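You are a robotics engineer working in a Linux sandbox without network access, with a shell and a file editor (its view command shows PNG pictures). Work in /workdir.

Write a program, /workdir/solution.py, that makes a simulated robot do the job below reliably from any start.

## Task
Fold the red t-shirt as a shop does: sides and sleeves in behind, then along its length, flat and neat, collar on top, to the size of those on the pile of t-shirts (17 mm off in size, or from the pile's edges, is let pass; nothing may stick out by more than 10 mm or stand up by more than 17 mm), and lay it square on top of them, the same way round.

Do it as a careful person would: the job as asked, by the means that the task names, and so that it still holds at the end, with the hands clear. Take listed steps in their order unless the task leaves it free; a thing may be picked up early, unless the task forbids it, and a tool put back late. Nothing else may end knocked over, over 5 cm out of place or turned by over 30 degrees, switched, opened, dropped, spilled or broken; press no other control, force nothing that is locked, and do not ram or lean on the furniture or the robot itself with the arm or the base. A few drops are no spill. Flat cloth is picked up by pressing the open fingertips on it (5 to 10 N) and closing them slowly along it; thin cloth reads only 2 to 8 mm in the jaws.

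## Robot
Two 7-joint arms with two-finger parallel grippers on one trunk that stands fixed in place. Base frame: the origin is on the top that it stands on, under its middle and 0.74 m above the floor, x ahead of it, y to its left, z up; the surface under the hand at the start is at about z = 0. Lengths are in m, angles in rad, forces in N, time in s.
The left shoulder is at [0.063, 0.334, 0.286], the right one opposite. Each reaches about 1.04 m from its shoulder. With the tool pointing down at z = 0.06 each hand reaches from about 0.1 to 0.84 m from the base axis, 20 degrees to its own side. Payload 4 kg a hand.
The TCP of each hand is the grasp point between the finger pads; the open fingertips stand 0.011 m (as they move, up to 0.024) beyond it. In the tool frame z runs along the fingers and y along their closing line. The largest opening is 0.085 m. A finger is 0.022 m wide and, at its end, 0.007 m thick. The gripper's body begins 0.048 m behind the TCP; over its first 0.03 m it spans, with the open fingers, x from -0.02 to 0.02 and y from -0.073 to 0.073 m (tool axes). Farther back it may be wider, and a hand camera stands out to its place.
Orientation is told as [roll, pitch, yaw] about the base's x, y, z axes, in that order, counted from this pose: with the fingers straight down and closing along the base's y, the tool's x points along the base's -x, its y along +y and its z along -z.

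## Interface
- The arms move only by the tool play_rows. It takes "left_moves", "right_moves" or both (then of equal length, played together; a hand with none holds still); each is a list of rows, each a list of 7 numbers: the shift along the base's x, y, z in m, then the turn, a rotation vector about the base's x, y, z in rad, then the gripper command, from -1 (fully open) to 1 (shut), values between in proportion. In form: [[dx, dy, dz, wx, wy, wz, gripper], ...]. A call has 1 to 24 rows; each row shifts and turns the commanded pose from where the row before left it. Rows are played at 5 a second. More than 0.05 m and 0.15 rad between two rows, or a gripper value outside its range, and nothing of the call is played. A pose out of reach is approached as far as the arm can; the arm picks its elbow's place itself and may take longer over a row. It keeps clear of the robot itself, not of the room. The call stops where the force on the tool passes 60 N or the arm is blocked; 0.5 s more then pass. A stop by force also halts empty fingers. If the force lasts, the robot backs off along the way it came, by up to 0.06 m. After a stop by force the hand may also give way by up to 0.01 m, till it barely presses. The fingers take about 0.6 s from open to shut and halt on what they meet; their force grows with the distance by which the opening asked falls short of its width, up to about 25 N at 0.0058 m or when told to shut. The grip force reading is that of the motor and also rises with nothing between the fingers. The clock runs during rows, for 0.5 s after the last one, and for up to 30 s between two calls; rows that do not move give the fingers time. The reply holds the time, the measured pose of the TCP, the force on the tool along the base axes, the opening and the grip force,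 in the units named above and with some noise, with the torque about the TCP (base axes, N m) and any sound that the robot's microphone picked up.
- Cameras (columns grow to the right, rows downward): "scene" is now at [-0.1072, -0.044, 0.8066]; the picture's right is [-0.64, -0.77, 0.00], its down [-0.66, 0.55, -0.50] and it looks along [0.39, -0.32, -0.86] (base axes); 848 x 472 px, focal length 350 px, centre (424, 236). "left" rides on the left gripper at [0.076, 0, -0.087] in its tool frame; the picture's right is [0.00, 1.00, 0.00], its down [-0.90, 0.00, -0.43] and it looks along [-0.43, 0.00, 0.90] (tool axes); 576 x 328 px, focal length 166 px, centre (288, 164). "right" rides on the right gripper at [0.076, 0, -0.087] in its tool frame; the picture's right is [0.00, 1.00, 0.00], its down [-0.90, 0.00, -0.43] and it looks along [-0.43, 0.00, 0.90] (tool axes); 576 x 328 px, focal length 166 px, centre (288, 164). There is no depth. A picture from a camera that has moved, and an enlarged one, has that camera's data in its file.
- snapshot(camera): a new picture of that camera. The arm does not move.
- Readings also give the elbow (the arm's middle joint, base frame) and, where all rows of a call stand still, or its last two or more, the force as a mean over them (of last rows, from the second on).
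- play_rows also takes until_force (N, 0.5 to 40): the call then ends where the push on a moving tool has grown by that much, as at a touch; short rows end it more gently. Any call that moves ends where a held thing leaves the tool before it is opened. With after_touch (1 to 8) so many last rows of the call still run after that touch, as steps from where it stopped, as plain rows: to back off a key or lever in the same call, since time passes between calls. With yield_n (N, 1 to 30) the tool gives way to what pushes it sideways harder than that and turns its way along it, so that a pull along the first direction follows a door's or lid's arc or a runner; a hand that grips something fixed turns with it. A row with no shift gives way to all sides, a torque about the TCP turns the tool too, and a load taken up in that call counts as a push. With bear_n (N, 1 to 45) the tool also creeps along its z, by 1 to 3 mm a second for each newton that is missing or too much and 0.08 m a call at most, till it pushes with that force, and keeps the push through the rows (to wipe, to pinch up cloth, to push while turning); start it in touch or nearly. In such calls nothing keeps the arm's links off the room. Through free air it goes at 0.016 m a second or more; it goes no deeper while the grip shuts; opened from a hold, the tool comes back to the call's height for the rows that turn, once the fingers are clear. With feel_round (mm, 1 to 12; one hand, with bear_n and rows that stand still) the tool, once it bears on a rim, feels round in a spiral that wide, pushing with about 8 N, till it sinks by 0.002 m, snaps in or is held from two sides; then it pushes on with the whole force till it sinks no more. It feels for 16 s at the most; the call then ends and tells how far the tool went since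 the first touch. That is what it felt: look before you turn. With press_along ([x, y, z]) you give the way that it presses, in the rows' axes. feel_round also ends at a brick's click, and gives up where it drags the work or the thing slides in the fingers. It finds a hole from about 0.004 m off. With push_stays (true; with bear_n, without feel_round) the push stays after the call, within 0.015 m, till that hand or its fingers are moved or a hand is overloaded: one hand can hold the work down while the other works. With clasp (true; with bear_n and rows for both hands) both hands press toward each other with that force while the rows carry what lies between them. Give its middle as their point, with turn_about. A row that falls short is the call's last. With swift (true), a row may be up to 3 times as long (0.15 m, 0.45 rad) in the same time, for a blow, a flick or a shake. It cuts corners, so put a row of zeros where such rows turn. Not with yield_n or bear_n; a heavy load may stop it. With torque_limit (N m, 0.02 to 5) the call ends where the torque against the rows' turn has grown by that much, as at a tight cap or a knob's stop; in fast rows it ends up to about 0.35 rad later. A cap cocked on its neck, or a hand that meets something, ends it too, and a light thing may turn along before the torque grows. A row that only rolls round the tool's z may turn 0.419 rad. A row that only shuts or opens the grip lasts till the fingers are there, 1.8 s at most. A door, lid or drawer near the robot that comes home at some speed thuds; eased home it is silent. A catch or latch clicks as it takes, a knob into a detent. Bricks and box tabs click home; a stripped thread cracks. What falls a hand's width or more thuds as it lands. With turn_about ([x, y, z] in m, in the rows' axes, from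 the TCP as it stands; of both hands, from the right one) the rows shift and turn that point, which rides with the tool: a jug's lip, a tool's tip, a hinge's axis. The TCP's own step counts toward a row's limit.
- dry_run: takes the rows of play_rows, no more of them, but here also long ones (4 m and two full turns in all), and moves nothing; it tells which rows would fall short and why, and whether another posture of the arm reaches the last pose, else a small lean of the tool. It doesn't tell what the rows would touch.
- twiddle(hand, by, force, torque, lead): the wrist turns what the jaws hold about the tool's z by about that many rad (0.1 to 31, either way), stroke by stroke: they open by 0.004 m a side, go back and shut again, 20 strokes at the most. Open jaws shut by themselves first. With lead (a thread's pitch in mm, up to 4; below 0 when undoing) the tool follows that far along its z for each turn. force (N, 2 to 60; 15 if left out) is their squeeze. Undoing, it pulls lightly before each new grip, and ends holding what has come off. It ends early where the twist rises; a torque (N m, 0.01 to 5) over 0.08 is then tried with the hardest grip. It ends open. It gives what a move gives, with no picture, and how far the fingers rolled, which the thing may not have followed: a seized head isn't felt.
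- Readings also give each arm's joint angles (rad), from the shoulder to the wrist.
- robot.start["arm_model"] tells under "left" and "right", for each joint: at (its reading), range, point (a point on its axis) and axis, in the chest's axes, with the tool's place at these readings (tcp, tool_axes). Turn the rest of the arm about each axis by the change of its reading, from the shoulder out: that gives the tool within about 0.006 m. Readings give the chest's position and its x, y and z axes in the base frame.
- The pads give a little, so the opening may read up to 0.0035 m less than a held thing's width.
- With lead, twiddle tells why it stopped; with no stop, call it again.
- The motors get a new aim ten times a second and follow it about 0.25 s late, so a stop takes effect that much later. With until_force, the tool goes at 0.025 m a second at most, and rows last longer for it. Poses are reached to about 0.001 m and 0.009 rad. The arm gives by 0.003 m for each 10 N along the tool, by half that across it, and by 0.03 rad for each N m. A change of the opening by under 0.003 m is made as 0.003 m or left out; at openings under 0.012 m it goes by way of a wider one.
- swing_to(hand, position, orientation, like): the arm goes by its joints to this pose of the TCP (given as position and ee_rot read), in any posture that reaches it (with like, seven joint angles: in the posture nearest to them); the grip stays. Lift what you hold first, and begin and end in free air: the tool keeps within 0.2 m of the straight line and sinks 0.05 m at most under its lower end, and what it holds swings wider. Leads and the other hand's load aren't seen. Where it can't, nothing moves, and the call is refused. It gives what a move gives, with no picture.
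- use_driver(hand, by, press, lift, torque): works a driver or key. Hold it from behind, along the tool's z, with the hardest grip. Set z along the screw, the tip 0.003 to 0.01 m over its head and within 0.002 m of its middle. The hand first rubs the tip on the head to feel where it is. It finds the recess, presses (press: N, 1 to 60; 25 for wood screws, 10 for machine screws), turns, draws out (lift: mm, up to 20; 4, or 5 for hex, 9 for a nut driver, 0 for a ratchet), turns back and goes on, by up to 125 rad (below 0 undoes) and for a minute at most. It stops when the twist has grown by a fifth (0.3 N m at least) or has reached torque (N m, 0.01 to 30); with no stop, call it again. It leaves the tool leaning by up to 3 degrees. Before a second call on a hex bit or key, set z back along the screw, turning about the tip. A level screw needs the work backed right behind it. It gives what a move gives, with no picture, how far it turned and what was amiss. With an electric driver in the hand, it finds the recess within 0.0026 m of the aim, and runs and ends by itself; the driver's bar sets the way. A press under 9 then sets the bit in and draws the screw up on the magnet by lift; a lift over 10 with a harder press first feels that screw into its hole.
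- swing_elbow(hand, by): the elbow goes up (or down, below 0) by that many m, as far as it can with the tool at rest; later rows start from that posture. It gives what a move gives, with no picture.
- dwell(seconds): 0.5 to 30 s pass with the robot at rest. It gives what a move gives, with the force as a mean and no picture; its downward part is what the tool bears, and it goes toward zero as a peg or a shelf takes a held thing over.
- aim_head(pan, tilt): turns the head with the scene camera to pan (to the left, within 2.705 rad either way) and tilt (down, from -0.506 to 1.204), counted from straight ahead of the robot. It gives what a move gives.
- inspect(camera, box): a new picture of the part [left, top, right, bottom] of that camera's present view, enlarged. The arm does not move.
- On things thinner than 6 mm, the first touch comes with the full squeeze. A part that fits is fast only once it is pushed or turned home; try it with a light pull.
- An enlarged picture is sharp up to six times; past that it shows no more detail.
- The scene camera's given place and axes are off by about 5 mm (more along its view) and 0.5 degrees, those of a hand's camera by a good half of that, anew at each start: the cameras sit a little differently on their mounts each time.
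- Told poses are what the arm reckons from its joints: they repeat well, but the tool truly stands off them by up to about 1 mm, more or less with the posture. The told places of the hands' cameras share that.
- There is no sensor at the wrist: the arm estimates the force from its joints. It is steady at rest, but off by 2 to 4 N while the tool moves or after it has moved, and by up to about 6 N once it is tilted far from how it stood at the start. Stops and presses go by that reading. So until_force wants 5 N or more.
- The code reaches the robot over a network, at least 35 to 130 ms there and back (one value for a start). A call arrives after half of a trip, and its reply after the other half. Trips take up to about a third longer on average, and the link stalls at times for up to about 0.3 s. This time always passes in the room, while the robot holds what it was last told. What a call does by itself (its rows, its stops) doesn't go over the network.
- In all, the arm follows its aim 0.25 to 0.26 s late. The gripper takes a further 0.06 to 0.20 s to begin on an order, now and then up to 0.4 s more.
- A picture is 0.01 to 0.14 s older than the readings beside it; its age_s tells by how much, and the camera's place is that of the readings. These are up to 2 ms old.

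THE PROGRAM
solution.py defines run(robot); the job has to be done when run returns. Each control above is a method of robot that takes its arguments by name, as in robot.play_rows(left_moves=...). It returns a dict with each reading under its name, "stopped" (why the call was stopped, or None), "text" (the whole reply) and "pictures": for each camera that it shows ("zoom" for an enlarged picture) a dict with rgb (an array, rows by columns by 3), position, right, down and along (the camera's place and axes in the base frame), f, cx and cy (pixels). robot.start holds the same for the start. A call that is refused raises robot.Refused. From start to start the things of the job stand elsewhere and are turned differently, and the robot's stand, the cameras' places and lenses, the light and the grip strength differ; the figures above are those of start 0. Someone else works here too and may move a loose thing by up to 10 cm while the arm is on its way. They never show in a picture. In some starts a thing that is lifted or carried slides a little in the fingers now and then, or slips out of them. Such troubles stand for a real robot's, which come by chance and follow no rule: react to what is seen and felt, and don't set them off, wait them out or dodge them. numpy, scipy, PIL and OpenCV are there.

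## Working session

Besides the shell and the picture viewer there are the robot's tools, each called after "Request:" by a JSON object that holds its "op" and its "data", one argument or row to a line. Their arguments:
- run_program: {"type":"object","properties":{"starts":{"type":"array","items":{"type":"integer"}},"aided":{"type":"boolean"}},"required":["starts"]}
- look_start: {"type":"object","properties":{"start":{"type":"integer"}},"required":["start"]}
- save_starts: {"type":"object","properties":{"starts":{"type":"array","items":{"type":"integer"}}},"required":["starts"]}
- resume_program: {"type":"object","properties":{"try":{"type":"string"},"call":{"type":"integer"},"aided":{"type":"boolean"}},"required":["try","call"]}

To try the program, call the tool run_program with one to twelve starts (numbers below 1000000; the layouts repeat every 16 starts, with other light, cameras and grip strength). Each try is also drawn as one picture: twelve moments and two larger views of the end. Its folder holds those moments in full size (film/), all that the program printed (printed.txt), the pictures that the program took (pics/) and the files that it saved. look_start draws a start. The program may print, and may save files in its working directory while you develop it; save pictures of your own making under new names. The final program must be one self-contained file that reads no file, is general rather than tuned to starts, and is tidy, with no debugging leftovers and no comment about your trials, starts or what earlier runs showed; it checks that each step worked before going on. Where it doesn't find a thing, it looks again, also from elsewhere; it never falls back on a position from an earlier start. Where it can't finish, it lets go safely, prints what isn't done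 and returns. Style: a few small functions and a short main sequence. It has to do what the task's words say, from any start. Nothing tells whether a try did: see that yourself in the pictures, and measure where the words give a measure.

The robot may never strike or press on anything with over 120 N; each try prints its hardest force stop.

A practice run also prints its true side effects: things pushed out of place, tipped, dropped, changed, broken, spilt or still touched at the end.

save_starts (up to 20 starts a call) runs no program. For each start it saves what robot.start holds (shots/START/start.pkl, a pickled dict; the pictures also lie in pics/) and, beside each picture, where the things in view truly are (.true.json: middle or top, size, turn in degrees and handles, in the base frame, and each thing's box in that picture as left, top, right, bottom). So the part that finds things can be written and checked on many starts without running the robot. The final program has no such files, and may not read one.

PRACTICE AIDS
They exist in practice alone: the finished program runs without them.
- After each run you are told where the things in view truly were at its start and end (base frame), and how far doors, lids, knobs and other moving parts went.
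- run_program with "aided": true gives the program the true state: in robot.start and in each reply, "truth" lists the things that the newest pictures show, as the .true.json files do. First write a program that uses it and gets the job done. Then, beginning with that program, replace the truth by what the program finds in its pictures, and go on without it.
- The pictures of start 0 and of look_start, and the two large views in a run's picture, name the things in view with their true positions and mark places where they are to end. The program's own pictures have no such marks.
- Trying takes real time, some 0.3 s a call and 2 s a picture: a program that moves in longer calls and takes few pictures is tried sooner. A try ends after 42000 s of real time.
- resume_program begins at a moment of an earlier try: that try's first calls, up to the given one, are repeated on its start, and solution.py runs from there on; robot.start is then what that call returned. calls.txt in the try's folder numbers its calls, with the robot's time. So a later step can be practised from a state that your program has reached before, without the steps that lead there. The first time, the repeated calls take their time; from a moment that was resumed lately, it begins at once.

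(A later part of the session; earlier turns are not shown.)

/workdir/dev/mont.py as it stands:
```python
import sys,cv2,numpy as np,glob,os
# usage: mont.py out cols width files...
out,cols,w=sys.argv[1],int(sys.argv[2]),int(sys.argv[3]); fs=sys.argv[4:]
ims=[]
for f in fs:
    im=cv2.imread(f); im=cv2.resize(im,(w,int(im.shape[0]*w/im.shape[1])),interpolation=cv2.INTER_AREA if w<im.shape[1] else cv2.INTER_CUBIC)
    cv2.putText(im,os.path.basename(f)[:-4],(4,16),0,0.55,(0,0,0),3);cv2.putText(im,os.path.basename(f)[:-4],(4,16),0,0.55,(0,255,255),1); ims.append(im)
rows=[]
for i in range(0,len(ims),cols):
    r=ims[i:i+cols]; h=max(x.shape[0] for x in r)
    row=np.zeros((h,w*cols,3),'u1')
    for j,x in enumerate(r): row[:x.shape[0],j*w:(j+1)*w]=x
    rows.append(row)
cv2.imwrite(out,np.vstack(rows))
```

```bash
cd /workdir; cat dev/var.py; echo ------; cat dev/hooks.py; echo ------; cat dev/build.sh dev/sum.sh dev/mock.py; ls runs/008_start10 runs/008_start10/pics
```

```text
def VAR(k):
    return [dict(),dict(gap=0.03,gapC=0.03),dict(gap=0.05,gapC=0.05),dict(force=10),dict(force=5),dict(steps=2),dict(asym=1),dict(dragB=0.0),
            dict(dragB=0.04,extraA=0.02),dict(extraA=0.055,inA=0.06),dict(low=0.035),dict(endz=0.02)][k%16]
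------

# ---- dev hooks
import os, time, traceback
T0=time.time()
def LOG(*a):
    with open('log.txt','a') as f: print(*a,file=f)
def mm(x): return np.round(np.array(x,float)*1000).astype(int).tolist()
class Spy:
    def __init__(s,robot): s._r=robot; s.start=robot.start; s.Refused=robot.Refused; s.n=0; s.red=None; s.blue=None
    def __getattr__(s,name):
        f=getattr(s._r,name)
        def call(**k):
            import inspect as I
            r=f(**k); s.n+=1
            if 'left_ee_rot' in r: s.last=r
            who=[x.function for x in I.stack()[1:6] if x.function not in('follow','picture','call','run','<module>','_run')][:2]
            LOG(f"#{s.n} [{time.time()-T0:5.0f}s t={r.get('clock',0):.1f}] {name} {'<'.join(who)} {k.get('camera','')} {'STOP '+r['stopped'] if r['stopped'] else ''}")
            if name not in('snapshot','inspect','dry_run'):
                for h in HANDS:
                    R=Rotation.from_euler('xyz',r[h+'_ee_rot'])
                    LOG('    ',h[0],mm(np.array(r[h+'_position'])-R.apply([0,0,TIP])),np.round(R.as_euler('ZXY'),2).tolist(),'F',r[h+'_force'],'gap',r[h+'_finger_gap'],r[h+'_finger_force'],'q',np.round(r[h+'_joint angles'],1).tolist())
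                for ln in r['text'].split('\n'):
                    if not ln.startswith(('left_','right_','chest','head','clock')) and 'joints allow' not in ln: LOG('     !',ln)
            if k.get('bear_n'): LOG('PINCH',[(r[h+'_finger_gap'],r[h+'_finger_force']) for h in HANDS])
            t=[t for t in r.get('truth',[]) if 'red' in t['name']]
            if t and name=='snapshot': s.red=t[0]
            t=[t for t in r.get('truth',[]) if 'blue' in t['name']]
            if t: s.blue=t[0]
            return r
        return call
NSEE=[0]
_see_shirt=see_shirt; _see_pile=see_pile
def see_shirt(picture,near,*a,**k):
    m=_see_shirt(picture,near,*a,**k); NSEE[0]+=1
    if m is None: LOG('SHIRT none'); return m
    idx=[np.argmin(abs(m.ticks-s)) for s in np.linspace(m.collar+0.045,m.end-0.012,6)]
    LOG('SHIRT',mm(m.origin),'%.1f'%np.degrees(m.angle),'s',mm([m.collar,m.end]),'L',mm(np.nan_to_num(m.left[idx])),'R',mm(np.nan_to_num(m.right[idx])))
    t=getattr(SPY[0],'red',None)
    if t:
        c=np.array(t['own_corners']); neck=np.array(t['neck'][:2]); loc=[mm([(p[:2]-neck)@m.u,(p[:2]-neck)@m.n,p[2]]) for p in c]
        LOG('TRUE hemR,hemL,slvL,slvR',loc,'neck',mm([(neck-m.origin)@m.u,(neck-m.origin)@m.n]),'top',t['top_z'],'open',t.get('lies_open'))
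    cv2.imwrite(f'shirt{NSEE[0]}.png',np.clip(m.rgb[::-1,::-1,::-1],0,255).astype('u1'))
    return m
def see_pile(*a,**k):
    m=_see_pile(*a,**k)
    if m is None: LOG('PILE none'); return m
    t=SPY[0].blue; tr=[mm(m.place((m.end+m.collar)/2,sum(m.sides)/2)-t['centre'][:2]),round(np.degrees(m.angle)+90-t['yaw'],1)] if t else ''
    LOG('PILE',tr,mm(m.place((m.end+m.collar)/2,sum(m.sides)/2)),'%.1f'%(np.degrees(m.angle)+90),'size',mm([m.sides[0]-m.sides[1],m.end-m.collar]))
    return m
SPY=[None]
_run=run
def final_views(robot):
    arms=Arms(robot); arms.reply=robot.last
    for h in HANDS:
        arms.yaw[h]=np.pi; arms.yaw[h]=arms.at(h)[3]; arms.gap[h]=robot.last[h+'_finger_gap']
    pile=LASTPILE[0]
    c=pile.place((pile.end+pile.collar)/2,0)
    arms.follow([{h:arms.at(h)+[0,0,0.1,0,0,0,0] for h in HANDS}])
    arms.follow([{'left':pose(c+0.02*pile.u,0.2,pile.angle+np.pi,OPEN),'right':pose([0.35,-0.3],0.25,np.pi/2+pile.angle,OPEN)}])
    p=arms.picture('left'); 
    arms.follow([{'left':pose([0.4,0.45],0.3,pile.angle+np.pi,OPEN)}])
    p=arms.picture('scene'); d=np.r_[c,0.05]-p['position']; z=d@p['along']; u=p['cx']+p['f']*(d@p['right'])/z; v=p['cy']+p['f']*(d@p['down'])/z
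    robot.inspect(camera='scene',box=[int(max(0,u-100)),int(max(0,v-70)),int(min(848,u+100)),int(min(472,v+70))])
    LOG('END',robot.red if hasattr(robot,'red') else '')
LASTPILE=[None]
def run(robot):
    k=int(os.getcwd().split('start')[-1].split('_')[0]); P.update(VAR(k)); LOG('VARIANT',k,VAR(k))
    spy=SPY[0]=Spy(robot)
    try:
        arms,shirt,pile=_run(spy); LASTPILE[0]=pile
        if P['stop']>=3: final_views(spy)
        else: look(arms,shirt,pile)
    except Exception as e:
        LOG(traceback.format_exc()); print('EXC',e)
------
cd /workdir; cat dev/core.py dev/var.py dev/hooks.py > solution.py
# usage: sum.sh runno [starts...]
r=$1; shift
for d in $( [ $# -gt 0 ] && for s in "$@"; do echo runs/${r}_start$s; done || ls -dv runs/${r}_start*); do grep -hE "^(VARIANT|PINCH|TRUE|SHIRT|NOTE|     !|Failed|.*Error)" $d/log.txt | awk '/^PINCH/{p=1} /^(SHIRT|TRUE)/{if(!p) next} {print}' | sed 's/hemR,hemL,slvL,slvR//; s/, /,/g' | cut -c1-220; done
"""Kinematic smoke test: pictures are the start's scene picture warped through the table plane."""
import pickle,sys,os,numpy as np,cv2,runpy
from scipy.spatial.transform import Rotation as R
class Refused(Exception): pass
class Mock:
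    Refused=Refused
    def __init__(s,k):
        s.start=pickle.load(open(f'/workdir/shots/{k}/start.pkl','rb')); s.t=0
        s.p={h:np.array(s.start[h+'_position']) for h in('left','right')}; s.R={h:R.identity() for h in s.p}; s.g={h:0.085 for h in s.p}
    def rep(s,pics={}):
        r=dict(s.start); r['pictures']=pics; r['clock']=s.t; r['text']=''
        for h in s.p: r[h+'_position']=s.p[h].tolist(); r[h+'_ee_rot']=s.R[h].as_euler('xyz').tolist(); r[h+'_finger_gap']=max(s.g[h],0.0045); r[h+'_finger_force']=7.
        return r
    def play_rows(s,left_moves=None,right_moves=None,**k):
        for h,rows in(('left',left_moves),('right',right_moves)):
            if rows is None: continue
            assert 1<=len(rows)<=24
            for r in rows:
                assert np.linalg.norm(r[:3])<=0.05 and (np.linalg.norm(r[3:6])<=0.15 or (np.linalg.norm(r[:3])<1e-6 and np.linalg.norm(r[3:6])<0.419)) and abs(r[6])<=1,r
                s.p[h]=s.p[h]+r[:3]; s.R[h]=R.from_rotvec(r[3:6])*s.R[h]; s.g[h]=(1-r[6])/2*0.085
        s.t+=0.5+0.2*len(left_moves or right_moves); return s.rep()
    def swing_to(s,hand,position,orientation,like=None):
        s.p[hand]=np.array(position); s.R[hand]=R.from_euler('xyz',orientation); return s.rep()
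    def swing_elbow(s,**k): return s.rep()
    def dwell(s,**k): return s.rep()
    def aim_head(s,**k): return s.rep()
    def dry_run(s,**k): return s.rep()
    def cam(s,c):
        sc=s.start['pictures']['scene']
        if c=='scene': return sc
        M=s.R[c].as_matrix()@np.diag([-1,1,-1.])
        p=dict(position=s.p[c]+M@[.076,0,-.087],right=M@[0,1,0],down=M@[-.9028,0,-.4301],along=M@[-.4301,0,.9028],f=166.,cx=288.,cy=164.)
        u,v=np.meshgrid(np.arange(576)+.5,np.arange(328)+.5)
        d=p['along']+((u-288)/166)[...,None]*p['right']+((v-164)/166)[...,None]*p['down']
        X=p['position']+d*((0.005-p['position'][2])/np.minimum(d[...,2],-1e-3))[...,None]-sc['position']; z=np.maximum(X@sc['along'],1e-3)
        p['rgb']=cv2.remap(sc['rgb'],(sc['cx']-.5+sc['f']*(X@sc['right'])/z).astype('f4'),(sc['cy']-.5+sc['f']*(X@sc['down'])/z).astype('f4'),1)
        return p
    def snapshot(s,camera): return dict(pictures={camera:s.cam(camera)},stopped=None,text='')
    def inspect(s,camera,box): return dict(pictures={'zoom':s.cam(camera)},stopped=None,text='')
for k in map(int,sys.argv[1:]):
    d=f'/tmp/mock_start{k}'; os.makedirs(d,exist_ok=True); os.chdir(d)
    if os.path.exists('log.txt'): os.remove('log.txt')
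    m=Mock(k%16); runpy.run_path('/workdir/solution.py')['run'](m); print(k,'done t=%.0f'%m.t)
runs/008_start10:
calls.txt
film
film.png
log.txt
pics
printed.txt
shirt1.png
shirt2.png
shirt3.png
shirt4.png
solution.py

runs/008_start10/pics:
000_left.json
000_left.png
000_right.json
000_right.png
000_scene.json
000_scene.png
004_right.json
004_right.png
005_left.json
005_left.png
015_right.json
015_right.png
016_left.json
016_left.png
026_right.json
026_right.png
027_left.json
027_left.png
043_left.json
043_left.png
046_scene.json
046_scene.png
047_zoom.json
047_zoom.png
```

View /workdir/runs/008_start10/film.png

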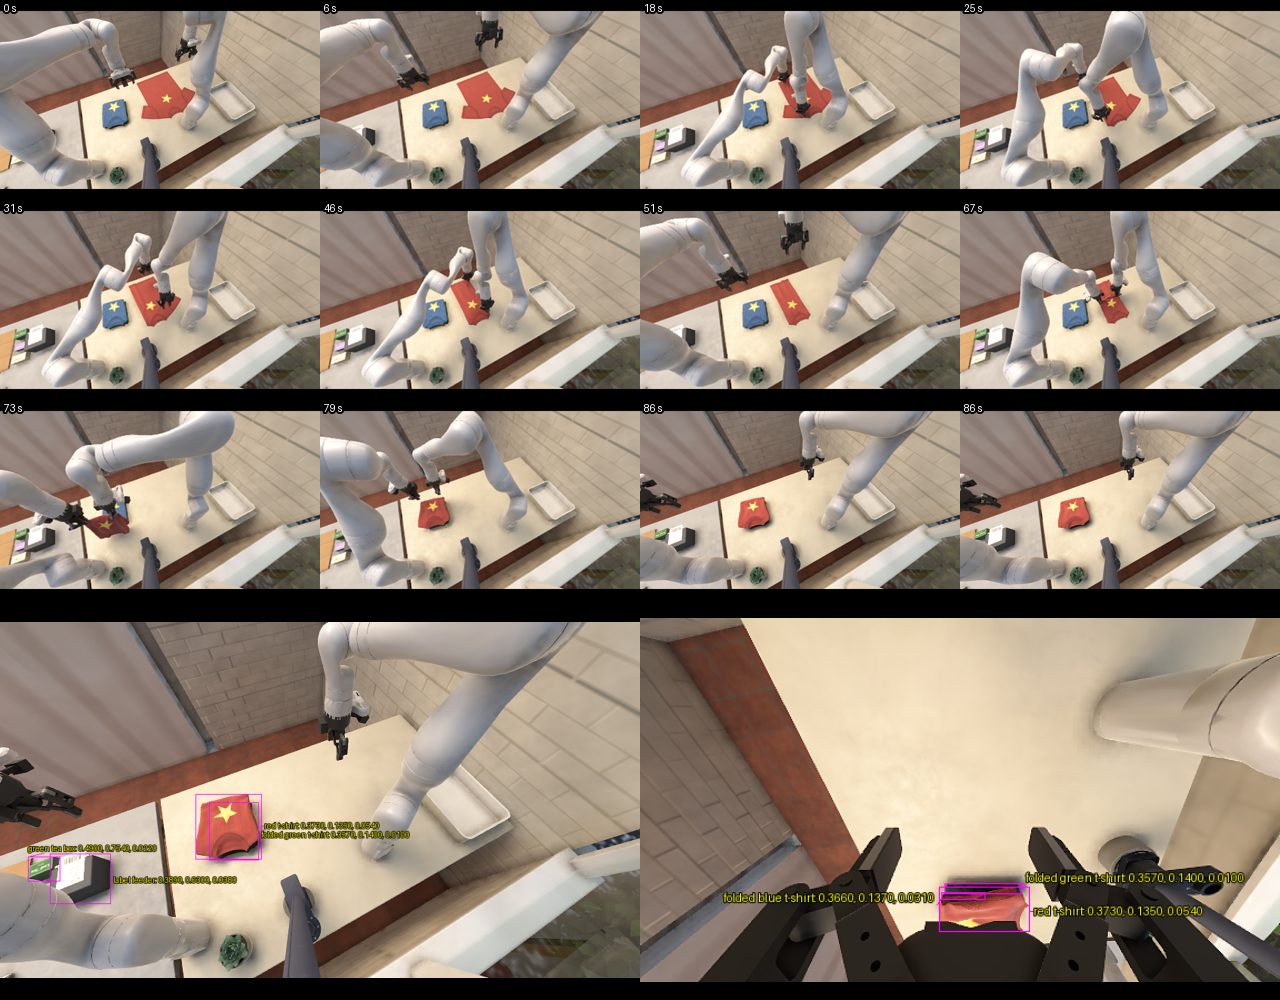

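```bash
cd /workdir; python3 dev/mont.py /tmp/m.png 2 800 runs/008_start10/pics/043_left.png runs/008_start10/pics/047_zoom.png runs/008_start3/pics/*3_left.png runs/008_start3/pics/*_zoom.png; ls runs/008_start3/pics runs/008_start10/film; grep END runs/008_start{10,3}/log.txt | cut -c1-1500; cat runs/008_start10/printed.txt
```

```text
runs/008_start10/film:
00_0s.png
01_6s.png
02_18s.png
03_25s.png
04_31s.png
05_46s.png
06_51s.png
07_67s.png
08_73s.png
09_79s.png
10_86s.png
11_86s.png

runs/008_start3/pics:
000_left.json
000_left.png
000_right.json
000_right.png
000_scene.json
000_scene.png
003_right.json
003_right.png
004_left.json
004_left.png
013_right.json
013_right.png
014_left.json
014_left.png
025_right.json
025_right.png
026_left.json
026_left.png
042_left.json
042_left.png
044_scene.json
044_scene.png
045_zoom.json
045_zoom.png
runs/008_start10/log.txt:END {'name': 'red t-shirt', 'centre': [0.373, 0.135, 0.054], 'corners': [[0.487, 0.205, 0.062], [0.292, 0.258, 0.054], [0.259, 0.044, 0.047], [0.453, 0.027, 0.054]], 'top_z': 0.074, 'own_corners': [[0.262, 0.068, 0.049], [0.293, 0.199, 0.053], [0.317, 0.132, 0.046], [0.319, 0.161, 0.056]], 'lies_open': 0.31, 'neck': [0.261, 0.152, 0.044]}
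runs/008_start3/log.txt:END {'name': 'red t-shirt', 'centre': [0.494, 0.169, 0.054], 'corners': [[0.606, 0.094, 0.057], [0.577, 0.287, 0.062], [0.375, 0.253, 0.052], [0.421, 0.033, 0.045]], 'top_z': 0.078, 'own_corners': [[0.409, 0.096, 0.052], [0.409, 0.218, 0.048], [0.433, 0.182, 0.061], [0.423, 0.163, 0.052]], 'lies_open': 0.32, 'neck': [0.382, 0.147, 0.043]}[ WARN:0@0.044] global loadsave.cpp:275 findDecoder imread_('runs/008_start3/pics/*3_left.png'): can't open/read file: check file path/integrity
Traceback (most recent call last):
  File "/workdir/dev/mont.py", line 6, in <module>
    im=cv2.imread(f); im=cv2.resize(im,(w,int(im.shape[0]*w/im.shape[1])),interpolation=cv2.INTER_AREA if w<im.shape[1] else cv2.INTER_CUBIC)
                                              ^^^^^^^^
AttributeError: 'NoneType' object has no attribute 'shape'
```

```bash
cd /workdir; python3 dev/mont.py /tmp/m.png 2 800 runs/008_start10/pics/043_left.png runs/008_start10/pics/047_zoom.png runs/008_start3/pics/042_left.png runs/008_start3/pics/045_zoom.png; python3 dev/mont.py /tmp/m2.png 4 400 runs/008_start10/shirt{2,3,4}.png runs/008_start3/shirt{2,3,4}.png
```

```text
(no output)
```

View /tmp/m.png

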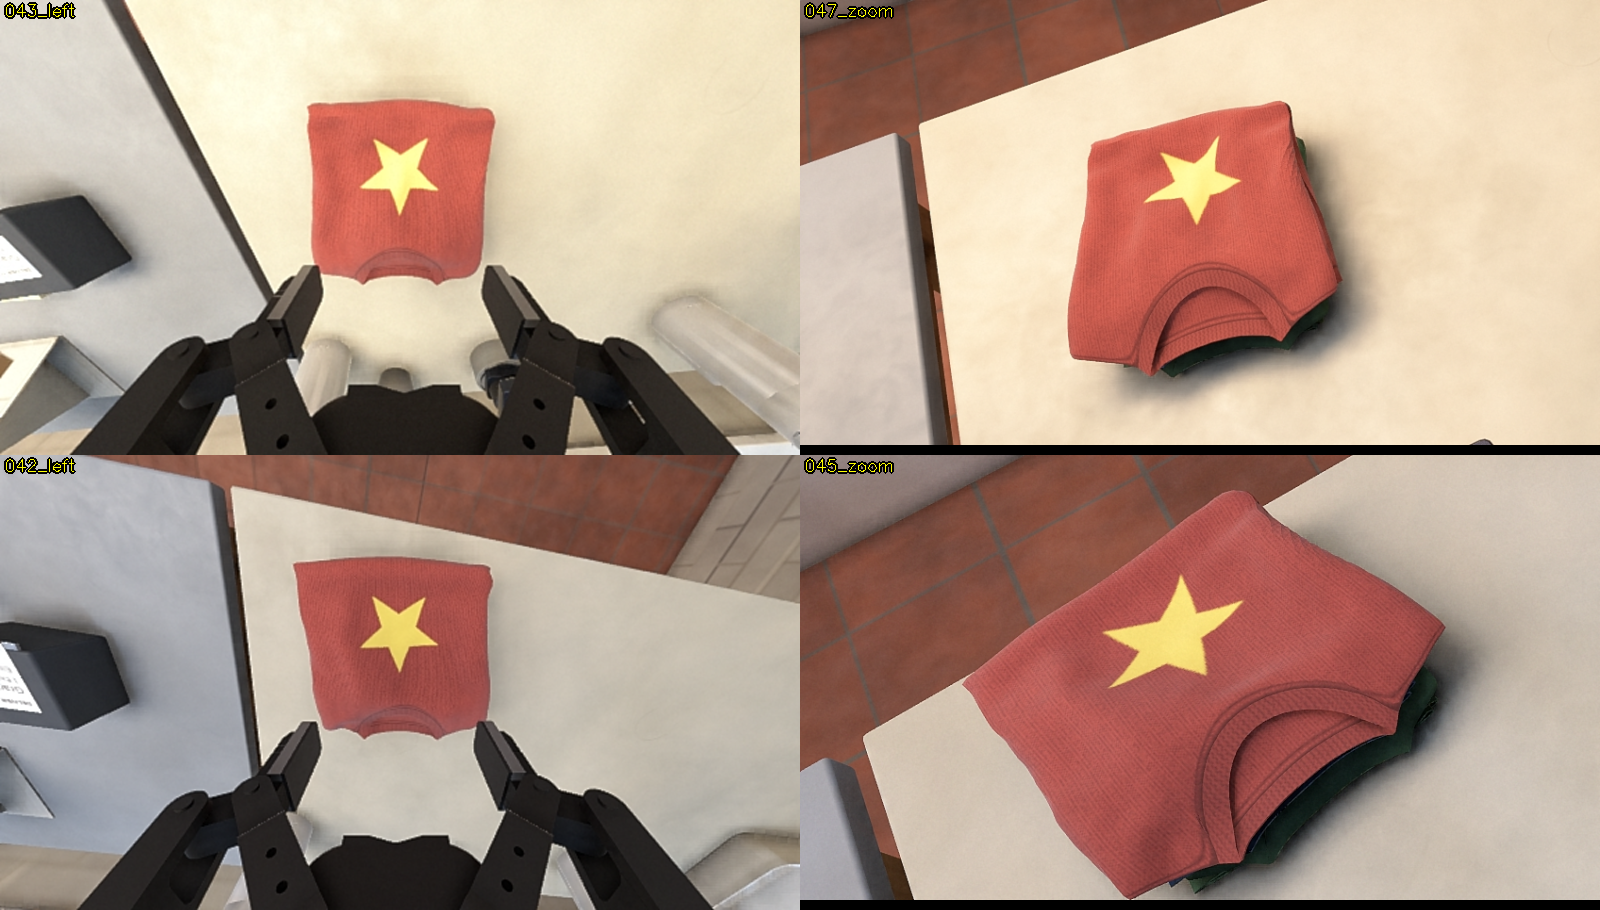

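View /tmp/m2.png

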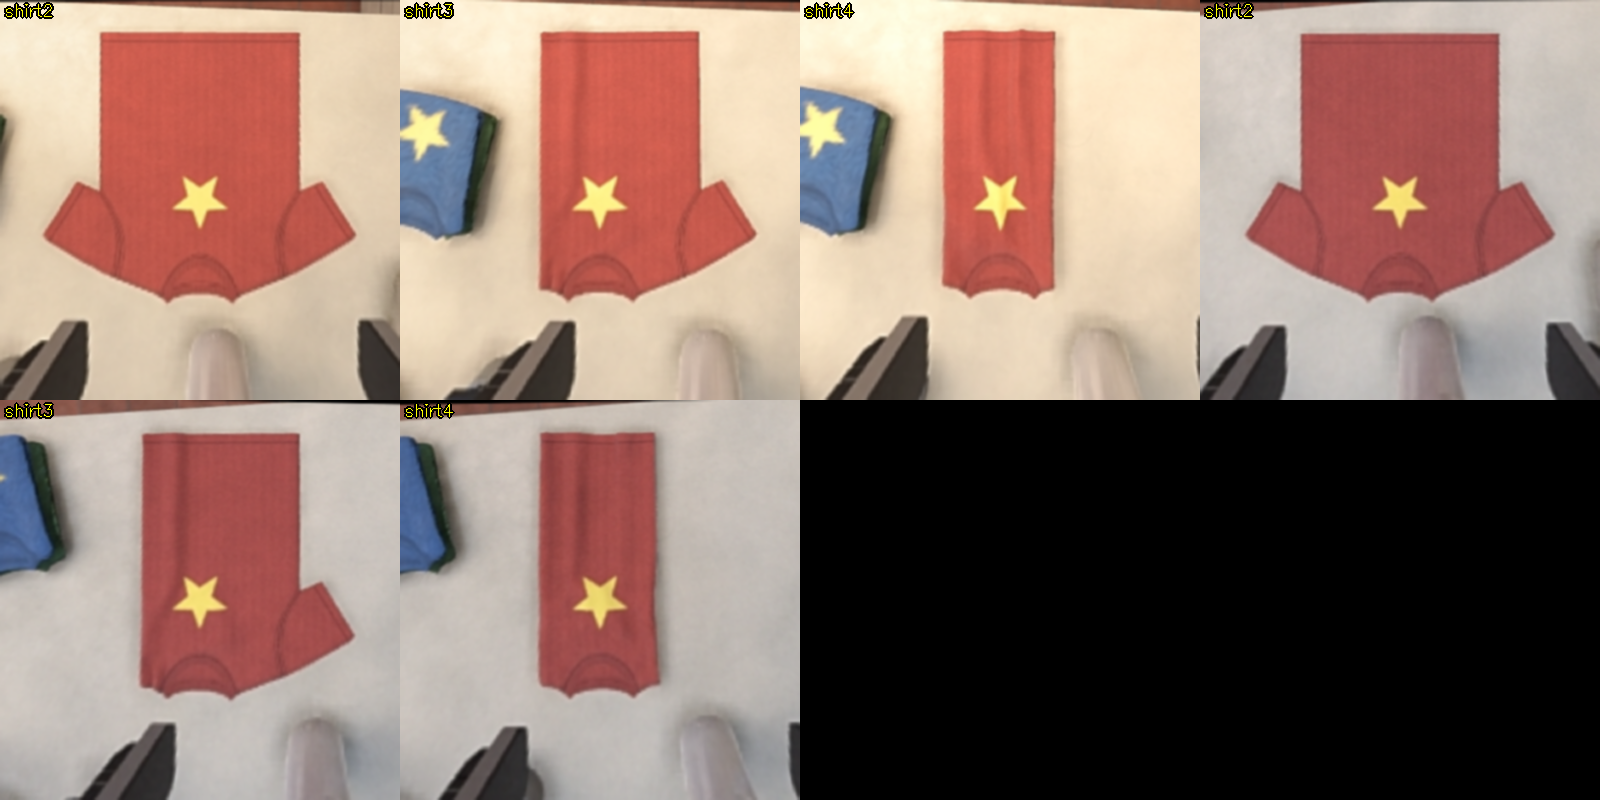

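```bash
cd /workdir; ls runs/008_start3/film runs/008_start1/film; python3 - <<'E'
import cv2,glob
import numpy as np
fs=['runs/008_start10/film/07_67s.png','runs/008_start10/film/08_73s.png','runs/008_start10/film/09_79s.png']+sorted(glob.glob('runs/008_start3/film/*'))[7:10]
out=[]
for f in fs:
    im=cv2.imread(f); print(im.shape)
    r=im[...,2].astype(int)-2*im[...,1].astype(int)+im[...,0]
    m=((r>70)&(im[...,2]>150)).astype('u1'); n,l,st,c=cv2.connectedComponentsWithStats(m); i=1+np.argmax(st[1:,4]); x,y=c[i].astype(int)
    cr=im[max(0,y-90):y+90,max(0,x-110):x+110]; out.append(cv2.resize(cr,(528,432),interpolation=cv2.INTER_CUBIC))
cv2.imwrite('/tmp/m.png',np.vstack([np.hstack(out[:3]),np.hstack(out[3:])]))
E
grep -A3 -E "fold_onto|let_go" runs/008_start10/log.txt | tail -60 | cut -c1-200
```

```text
runs/008_start1/film:
00_0s.png
01_6s.png
02_18s.png
03_24s.png
04_31s.png
05_45s.png
06_51s.png
07_67s.png
08_75s.png
09_82s.png
10_89s.png
11_89s.png

runs/008_start3/film:
00_0s.png
01_6s.png
02_24s.png
03_30s.png
04_40s.png
05_45s.png
06_58s.png
07_67s.png
08_73s.png
09_79s.png
10_88s.png
11_88s.png
(400, 640, 3)
(400, 640, 3)
(400, 640, 3)
(400, 640, 3)
(400, 640, 3)
(400, 640, 3)
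#9 [  327s t=25.1] play_rows let_go<fold_first_side  
     l [563, -35, 67] [-3.12, -0.01, 0.03] F [-1.1, 0.8, -0.2] gap 0.0205 0.1 q [0.8, 0.9, 0.4, 1.1, -0.3, 1.1, -0.5]
     r [194, -49, 73] [-3.1, -0.0, -0.24] F [-0.9, 0.7, -1.1] gap 0.02 0.0 q [1.1, 0.5, 0.2, 2.1, -0.4, 0.8, -0.6]
#10 [  332s t=27.9] play_rows look  
--
#17 [  582s t=48.2] play_rows let_go<fold_second_side  
     l [573, -238, 66] [-3.1, 0.07, 0.16] F [-1.1, 0.6, -0.7] gap 0.0196 0.1 q [0.9, 1.3, 0.3, 0.4, -0.3, 1.3, -0.8]
     r [204, -251, 73] [-3.11, 0.0, -0.28] F [-0.7, 1.6, -0.3] gap 0.02 0.0 q [0.6, 0.3, 0.4, 2.4, -0.3, 0.7, 0.0]
#18 [  587s t=51.1] play_rows look  
--
#21 [  595s t=54.7] play_rows fold_onto_pile  
     l [417, 124, 270] [-1.53, -0.0, -0.0] F [-0.5, 1.2, 0.4] gap 0.0847 0.0 q [1.0, 0.3, 0.7, 1.6, -0.2, 1.3, -1.9]
     r [392, -238, 270] [1.61, 0.0, -0.0] F [0.7, 0.1, 0.5] gap 0.0847 0.0 q [0.8, 0.1, 0.6, 1.8, -0.1, 1.3, -1.7]
#22 [  600s t=57.3] play_rows pinch<fold_onto_pile  
     l [378, -78, 102] [-1.53, -0.0, -0.1] F [-1.3, -0.6, -0.8] gap 0.0405 0.0 q [1.2, 0.7, 0.5, 1.6, -0.5, 0.9, -2.1]
     r [383, -224, 100] [1.61, -0.0, -0.1] F [0.4, 1.7, -1.5] gap 0.0405 0.1 q [0.6, 0.4, 0.5, 2.2, -0.4, 0.7, -1.3]
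#23 [  619s t=59.5] play_rows pinch<fold_onto_pile  
     l [377, -78, 8] [-1.53, -0.0, -0.1] F [-1.6, 0.4, 0.5] gap 0.0405 0.1 q [1.1, 0.8, 0.4, 1.7, -0.6, 0.7, -2.0]
     r [384, -224, 8] [1.61, 0.0, -0.1] F [0.0, 1.4, 0.6] gap 0.0405 0.1 q [0.4, 0.6, 0.3, 2.2, -0.7, 0.4, -1.1]
#24 [  802s t=66.5] play_rows pinch<fold_onto_pile  
     l [377, -79, 5] [-1.53, 0.0, -0.11] F [-0.2, -1.5, 7.0] gap 0.0064 11.6 q [1.1, 0.8, 0.4, 1.7, -0.6, 0.7, -2.0]
     r [384, -224, 4] [1.61, -0.0, -0.1] F [-1.3, 2.6, 7.9] gap 0.0068 13.4 q [0.4, 0.6, 0.2, 2.2, -0.7, 0.4, -1.1]
PINCH [(0.0064, 11.6), (0.0068, 13.4)]
#25 [  864s t=69.5] play_rows carry<fold_onto_pile  
     l [376, -76, 255] [-1.53, -0.0, -0.1] F [-0.1, -1.0, -1.4] gap 0.0064 11.7 q [1.2, 0.5, 0.6, 1.4, -0.4, 1.3, -2.2]
     r [382, -224, 255] [1.61, 0.0, -0.1] F [-0.3, 1.9, -1.7] gap 0.0068 12.5 q [0.7, 0.1, 0.5, 1.9, -0.2, 1.2, -1.6]
#26 [  938s t=73.2] play_rows fold_onto_pile  
     l [243, 230, 255] [-1.73, 0.0, -0.1] F [0.4, -0.4, 0.0] gap 0.0064 10.7 q [1.2, -0.3, 0.6, 2.2, 0.1, 1.2, -2.1]
     r [219, 87, 257] [1.41, -0.0, -0.1] F [0.4, 0.9, -1.1] gap 0.0064 11.8 q [1.3, 0.3, 0.2, 1.6, -0.1, 1.1, -2.8]
#27 [ 1034s t=76.9] play_rows fold_onto_pile  
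     l [470, 192, 62] [-1.74, -0.01, -0.1] F [-2.0, -0.3, -0.9] gap 0.0064 11.4 q [0.8, 0.7, 0.8, 1.9, -0.7, 0.9, -1.0]
     r [447, 47, 62] [1.4, 0.0, -0.1] F [0.9, 0.6, 0.1] gap 0.0064 12.4 q [0.8, 0.7, 0.2, 1.6, -0.3, 0.8, -2.3]
#28 [ 1067s t=78.7] play_rows let_go<fold_onto_pile  
     l [480, 190, 122] [-1.74, 0.0, -0.1] F [-0.5, 1.5, -0.2] gap 0.0205 0.0 q [0.8, 0.6, 0.8, 1.8, -0.6, 1.0, -1.1]
     r [456, 45, 123] [1.4, 0.0, -0.1] F [-0.1, 1.5, -0.8] gap 0.0196 0.0 q [0.8, 0.6, 0.2, 1.5, -0.2, 1.0, -2.3]
#29 [ 1070s t=80.1] play_rows final_views<_run_code  
```

View /tmp/m.png

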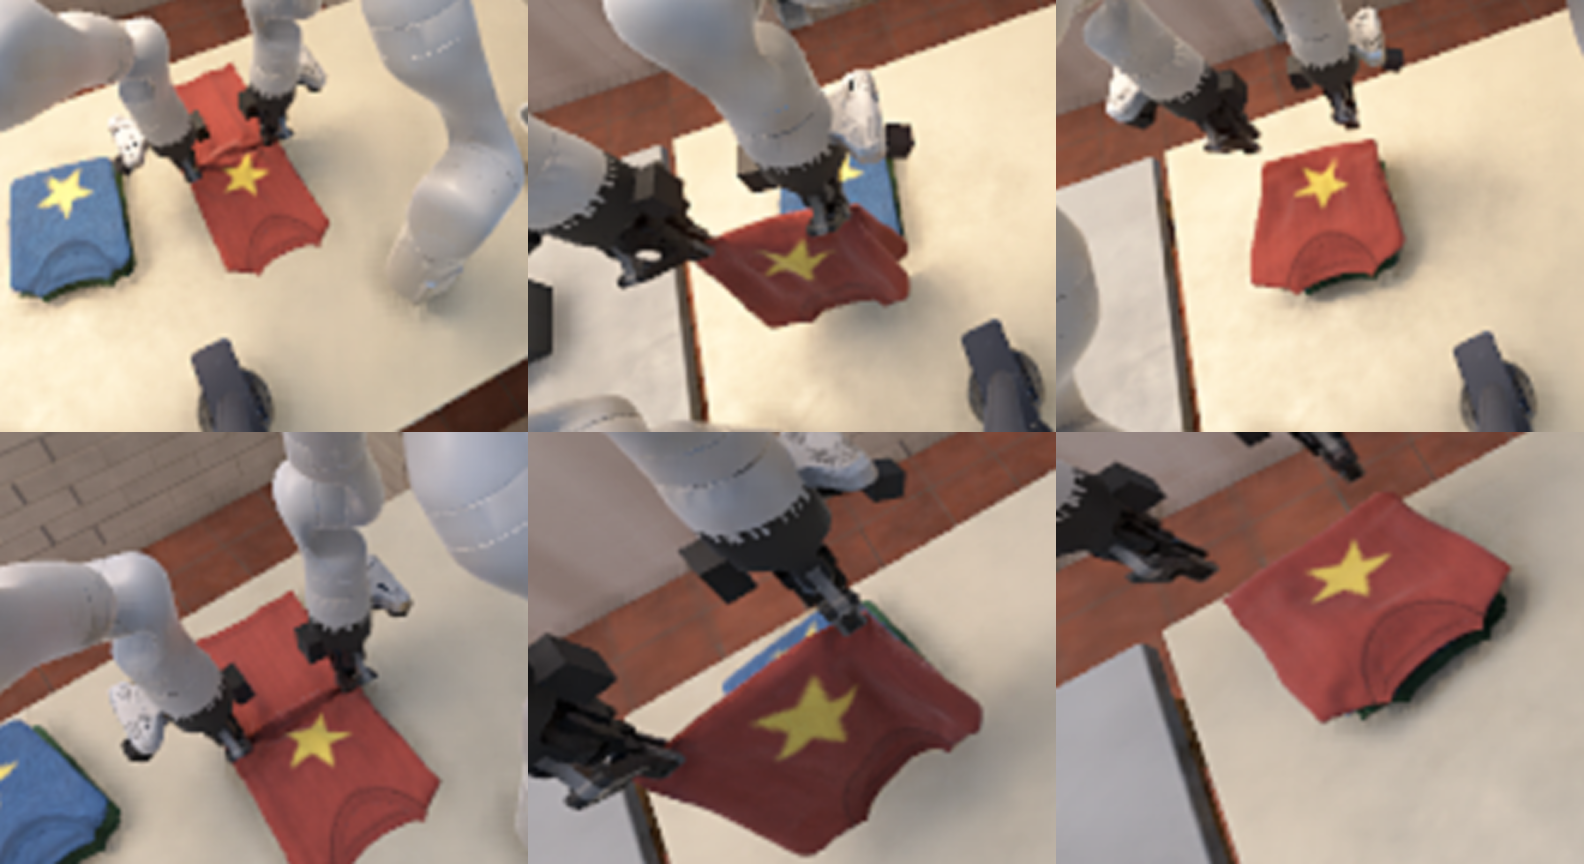

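```bash
cd /workdir; cat runs/003*/calls.txt | cut -c1-200 | head -20; for k in 0 1 2 3 4 5 6 7 8 9 10; do [ -d runs/008_start$k ] && { echo "== $k $(grep VARIANT runs/008_start$k/log.txt)"; grep -B6 -m2 '^PINCH' runs/008_start$k/log.txt | grep -vE '^--|PINCH' | sed -E 's/ q \[.*//; s/play_rows //; s/, /,/g' | cut -c1-110 | paste - - - | sed -E 's/ +/ /g; s/pinch<fold_//' ; }; done 2>&1 | head -60
```

```text
1 0.1 s inspect
2 0.2 s inspect
3 3.5 s play_rows
4 7.7 s play_rows
5 7.8 s snapshot
6 7.8 s snapshot
7 17.6 s play_rows
8 17.7 s snapshot
9 17.7 s snapshot
10 18.9 s play_rows
11 19.0 s snapshot
12 19.0 s snapshot
13 20.8 s play_rows
14 20.9 s snapshot
15 20.9 s snapshot
16 21.0 s inspect
== 0 VARIANT 0 {}
#5 [ 22s t=9.9] first_side 	 l [559,-206,9] [3.08,0.0,0.06] F [-0.4,-1.0,0.5] gap 0.0405 0.1	 r [189,-184,9] [3.09,-0.0,-0.24] F [-0.7,-0.6,0.3] gap 0.0399 0.0
#6 [ 170s t=17.3] first_side 	 l [560,-207,3] [3.08,0.0,0.07] F [-1.4,-0.1,6.6] gap 0.0 20.2	 r [190,-184,4] [3.09,-0.0,-0.24] F [-1.1,1.0,6.7] gap 0.0 20.1
== 1 VARIANT 1 {'gap': 0.03, 'gapC': 0.03}
#6 [ 22s t=10.7] first_side 	 l [546,-194,7] [-3.1,0.01,0.0] F [0.3,-0.1,1.0] gap 0.0302 0.1	 r [179,-208,11] [-3.1,-0.0,-0.32] F [0.4,-0.5,0.8] gap 0.0302 0.1
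#7 [ 174s t=17.9] first_side 	 l [547,-195,2] [-3.1,0.01,0.01] F [-1.7,1.1,7.1] gap 0.0022 6.4	 r [179,-209,5] [-3.1,-0.0,-0.32] F [0.3,-0.7,6.6] gap 0.0025 2.8
#14 [ 293s t=32.6] second_side 	 l [541,-231,8] [3.14,0.0,0.1] F [-2.1,0.4,-0.4] gap 0.0299 0.0	 r [191,-236,10] [3.13,0.0,-0.32] F [-1.1,-0.2,1.9] gap 0.0295 0.1
#15 [ 403s t=39.8] second_side 	 l [543,-232,3] [3.14,0.0,0.11] F [-1.9,1.4,8.2] gap 0.0036 5.3	 r [191,-236,6] [3.13,0.0,-0.32] F [0.5,1.0,7.0] gap 0.0036 3.0
== 2 VARIANT 2 {'gap': 0.05, 'gapC': 0.05}
#6 [ 22s t=11.0] first_side 	 l [544,-177,7] [-3.06,0.0,0.0] F [-2.1,0.0,0.7] gap 0.0497 0.1	 r [174,-206,11] [-3.06,0.0,-0.33] F [0.2,0.1,1.5] gap 0.0497 0.0
#7 [ 280s t=22.7] first_side 	 l [545,-178,3] [-3.06,0.01,0.01] F [-2.4,0.5,7.4] gap 0.0046 7.3	 r [175,-206,6] [-3.06,0.0,-0.32] F [2.3,-1.2,7.3] gap 0.0038 8.4
#14 [ 402s t=37.3] second_side 	 l [548,-201,8] [-3.06,0.0,0.02] F [-0.3,0.7,0.2] gap 0.0504 0.0	 r [177,-226,10] [-3.06,0.0,-0.35] F [1.9,-0.4,1.8] gap 0.0504 0.1
#15 [ 570s t=48.5] second_side 	 l [549,-203,2] [-3.06,0.0,0.02] F [-1.0,1.3,7.0] gap 0.0 30.4	 r [178,-226,6] [-3.06,-0.0,-0.34] F [-0.7,-1.7,7.0] gap 0.0024 5.7
== 3 VARIANT 3 {'force': 10}
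#5 [ 23s t=9.9] first_side 	 l [564,-232,9] [3.07,0.01,0.16] F [-0.6,-0.4,-0.7] gap 0.0399 0.1	 r [198,-204,10] [3.07,0.0,-0.26] F [0.8,-0.2,0.6] gap 0.0409 0.1
#6 [ 210s t=17.5] first_side 	 l [566,-234,3] [3.06,0.01,0.17] F [-0.9,-0.1,9.4] gap 0.0043 5.2	 r [199,-204,5] [3.06,-0.0,-0.26] F [-0.6,-2.0,10.0] gap 0.004 6.5
#13 [ 351s t=31.8] second_side 	 l [561,-264,10] [3.08,0.0,0.28] F [-1.0,0.2,-1.1] gap 0.0403 0.0	 r [199,-237,10] [3.08,0.0,-0.31] F [-0.7,-0.6,0.7] gap 0.0399 0.1
#14 [ 483s t=39.5] second_side 	 l [563,-267,4] [3.07,0.01,0.29] F [-0.9,1.4,9.7] gap 0.0043 6.0	 r [199,-237,5] [3.07,-0.0,-0.31] F [0.4,-2.1,9.6] gap 0.0023 43.4
== 4 VARIANT 4 {'force': 5}
#5 [ 26s t=10.6] first_side 	 l [564,-263,12] [2.97,0.0,0.24] F [-1.5,0.2,-1.8] gap 0.0395 0.1	 r [197,-199,10] [2.96,-0.0,-0.28] F [0.1,0.6,1.7] gap 0.0403 0.0
#6 [ 172s t=17.8] first_side 	 l [564,-266,4] [2.96,0.01,0.25] F [0.5,1.4,4.1] gap 0.0 17.3	 r [197,-199,5] [2.96,-0.0,-0.28] F [0.5,-0.5,4.8] gap 0.0 17.0
== 5 VARIANT 5 {'steps': 2}
#5 [ 22s t=10.3] first_side 	 l [622,-227,9] [2.97,0.0,0.28] F [1.7,0.1,2.2] gap 0.0399 0.0	 r [267,-167,7] [2.98,-0.0,-0.0] F [0.7,-1.7,-0.4] gap 0.0396 0.0
#6 [ 161s t=16.9] first_side 	 l [623,-229,4] [2.97,0.0,0.29] F [1.1,0.3,6.2] gap 0.0 20.1	 r [267,-166,2] [2.97,-0.01,0.0] F [-0.1,-1.8,5.6] gap 0.0009 24.6
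#13 [ 289s t=32.4] second_side 	 l [532,-308,12] [2.85,0.01,0.3] F [1.7,-0.7,-1.1] gap 0.0399 0.0	 r [224,-257,10] [2.85,0.0,-0.28] F [-1.4,-1.5,0.4] gap 0.0399 0.0
#14 [ 435s t=43.3] second_side 	 l [532,-309,5] [2.85,0.01,0.31] F [-1.9,2.5,7.6] gap 0.0036 3.3	 r [225,-257,5] [2.85,-0.0,-0.28] F [-0.5,-1.3,7.1] gap 0.0 20.5
== 6 VARIANT 6 {'asym': 1}
#6 [ 23s t=10.8] first_side 	 l [537,-189,7] [-3.07,0.0,-0.0] F [1.5,-1.2,-1.4] gap 0.0405 0.1	 r [163,-214,12] [-3.07,0.0,-0.38] F [-0.1,0.0,-0.8] gap 0.0405 0.1
#7 [ 214s t=18.4] first_side 	 l [537,-190,2] [-3.07,0.0,0.0] F [-1.9,2.1,7.0] gap 0.0048 5.5	 r [163,-215,6] [-3.07,0.01,-0.38] F [1.7,1.2,6.5] gap 0.0036 8.4
#14 [ 356s t=32.9] second_side 	 l [537,-215,8] [-3.09,0.01,0.02] F [0.8,0.9,1.1] gap 0.04 0.0	 r [166,-235,11] [-3.09,0.0,-0.4] F [0.1,0.0,0.0] gap 0.0405 0.0
#15 [ 370s t=34.3] second_side 	 l [535,-198,5] [-3.09,0.01,0.02] F [1.1,-0.9,-2.0] gap 0.0 23.8	 r [165,-216,10] [-3.09,0.0,-0.4] F [1.2,-0.6,-0.4] gap 0.0 23.0
== 7 VARIANT 7 {'dragB': 0.0}
#6 [ 22s t=11.2] first_side 	 l [536,-180,7] [-3.03,-0.0,-0.0] F [0.9,-0.2,2.5] gap 0.0397 0.1	 r [169,-220,10] [-3.03,-0.0,-0.36] F [0.0,-1.0,1.6] gap 0.04 0.0
#7 [ 243s t=22.4] first_side 	 l [536,-180,3] [-3.03,0.0,0.0] F [1.8,-0.8,7.9] gap 0.0016 1.4	 r [169,-221,6] [-3.03,-0.0,-0.36] F [0.3,-0.1,6.7] gap 0.0 33.4
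== 9 VARIANT 9 {'extraA': 0.055, 'inA': 0.06}
#5 [ 26s t=10.8] first_side 	 l [582,-179,6] [3.07,0.0,0.04] F [0.2,-1.3,0.5] gap 0.0406 0.1	 r [212,-153,8] [3.07,0.01,-0.08] F [0.9,-1.2,0.8] gap 0.0406 0.1
#6 [ 226s t=19.2] first_side 	 l [583,-180,3] [3.07,0.0,0.05] F [0.0,-1.4,7.3] gap 0.0039 17.3	 r [212,-153,3] [3.07,0.0,-0.08] F [0.1,0.7,6.8] gap 0.0039 10.3
#13 [ 477s t=35.7] second_side 	 l [581,-203,8] [3.06,-0.0,0.12] F [0.1,-0.6,-0.9] gap 0.0406 0.0	 r [211,-171,8] [3.06,0.0,-0.14] F [0.2,-0.9,1.8] gap 0.0406 0.1
#14 [ 582s t=42.6] second_side 	 l [582,-204,3] [3.06,0.0,0.13] F [0.7,-1.3,7.1] gap 0.0008 2.0	 r [211,-171,3] [3.06,-0.0,-0.14] F [0.6,-1.0,7.1] gap 0.0012 43.9
== 10 VARIANT 10 {'low': 0.035}
#6 [ 22s t=10.8] first_side 	 l [569,-192,8] [-3.11,0.0,0.04] F [-0.4,-0.1,-0.7] gap 0.0405 0.0	 r [200,-205,9] [-3.11,-0.0,-0.24] F [0.0,1.1,0.9] gap 0.0405 0.0
#7 [ 212s t=18.4] first_side 	 l [570,-193,3] [-3.1,0.0,0.05] F [0.1,1.8,7.0] gap 0.0044 7.1	 r [201,-205,4] [-3.12,0.0,-0.23] F [1.1,-0.5,6.8] gap 0.0044 4.4
#14 [ 344s t=32.6] second_side 	 l [572,-221,9] [-3.11,-0.0,0.16] F [-0.4,0.0,-1.3] gap 0.0405 0.0	 r [204,-231,10] [-3.11,0.0,-0.27] F [-0.2,1.3,0.3] gap 0.0405 0.0
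#15 [ 462s t=40.9] second_side 	 l [573,-223,4] [-3.11,0.0,0.17] F [-3.1,1.3,7.5] gap 0.0029 30.1	 r [204,-231,5] [-3.11,-0.0,-0.27] F [0.4,3.7,6.7] gap 0.004 6.0
```

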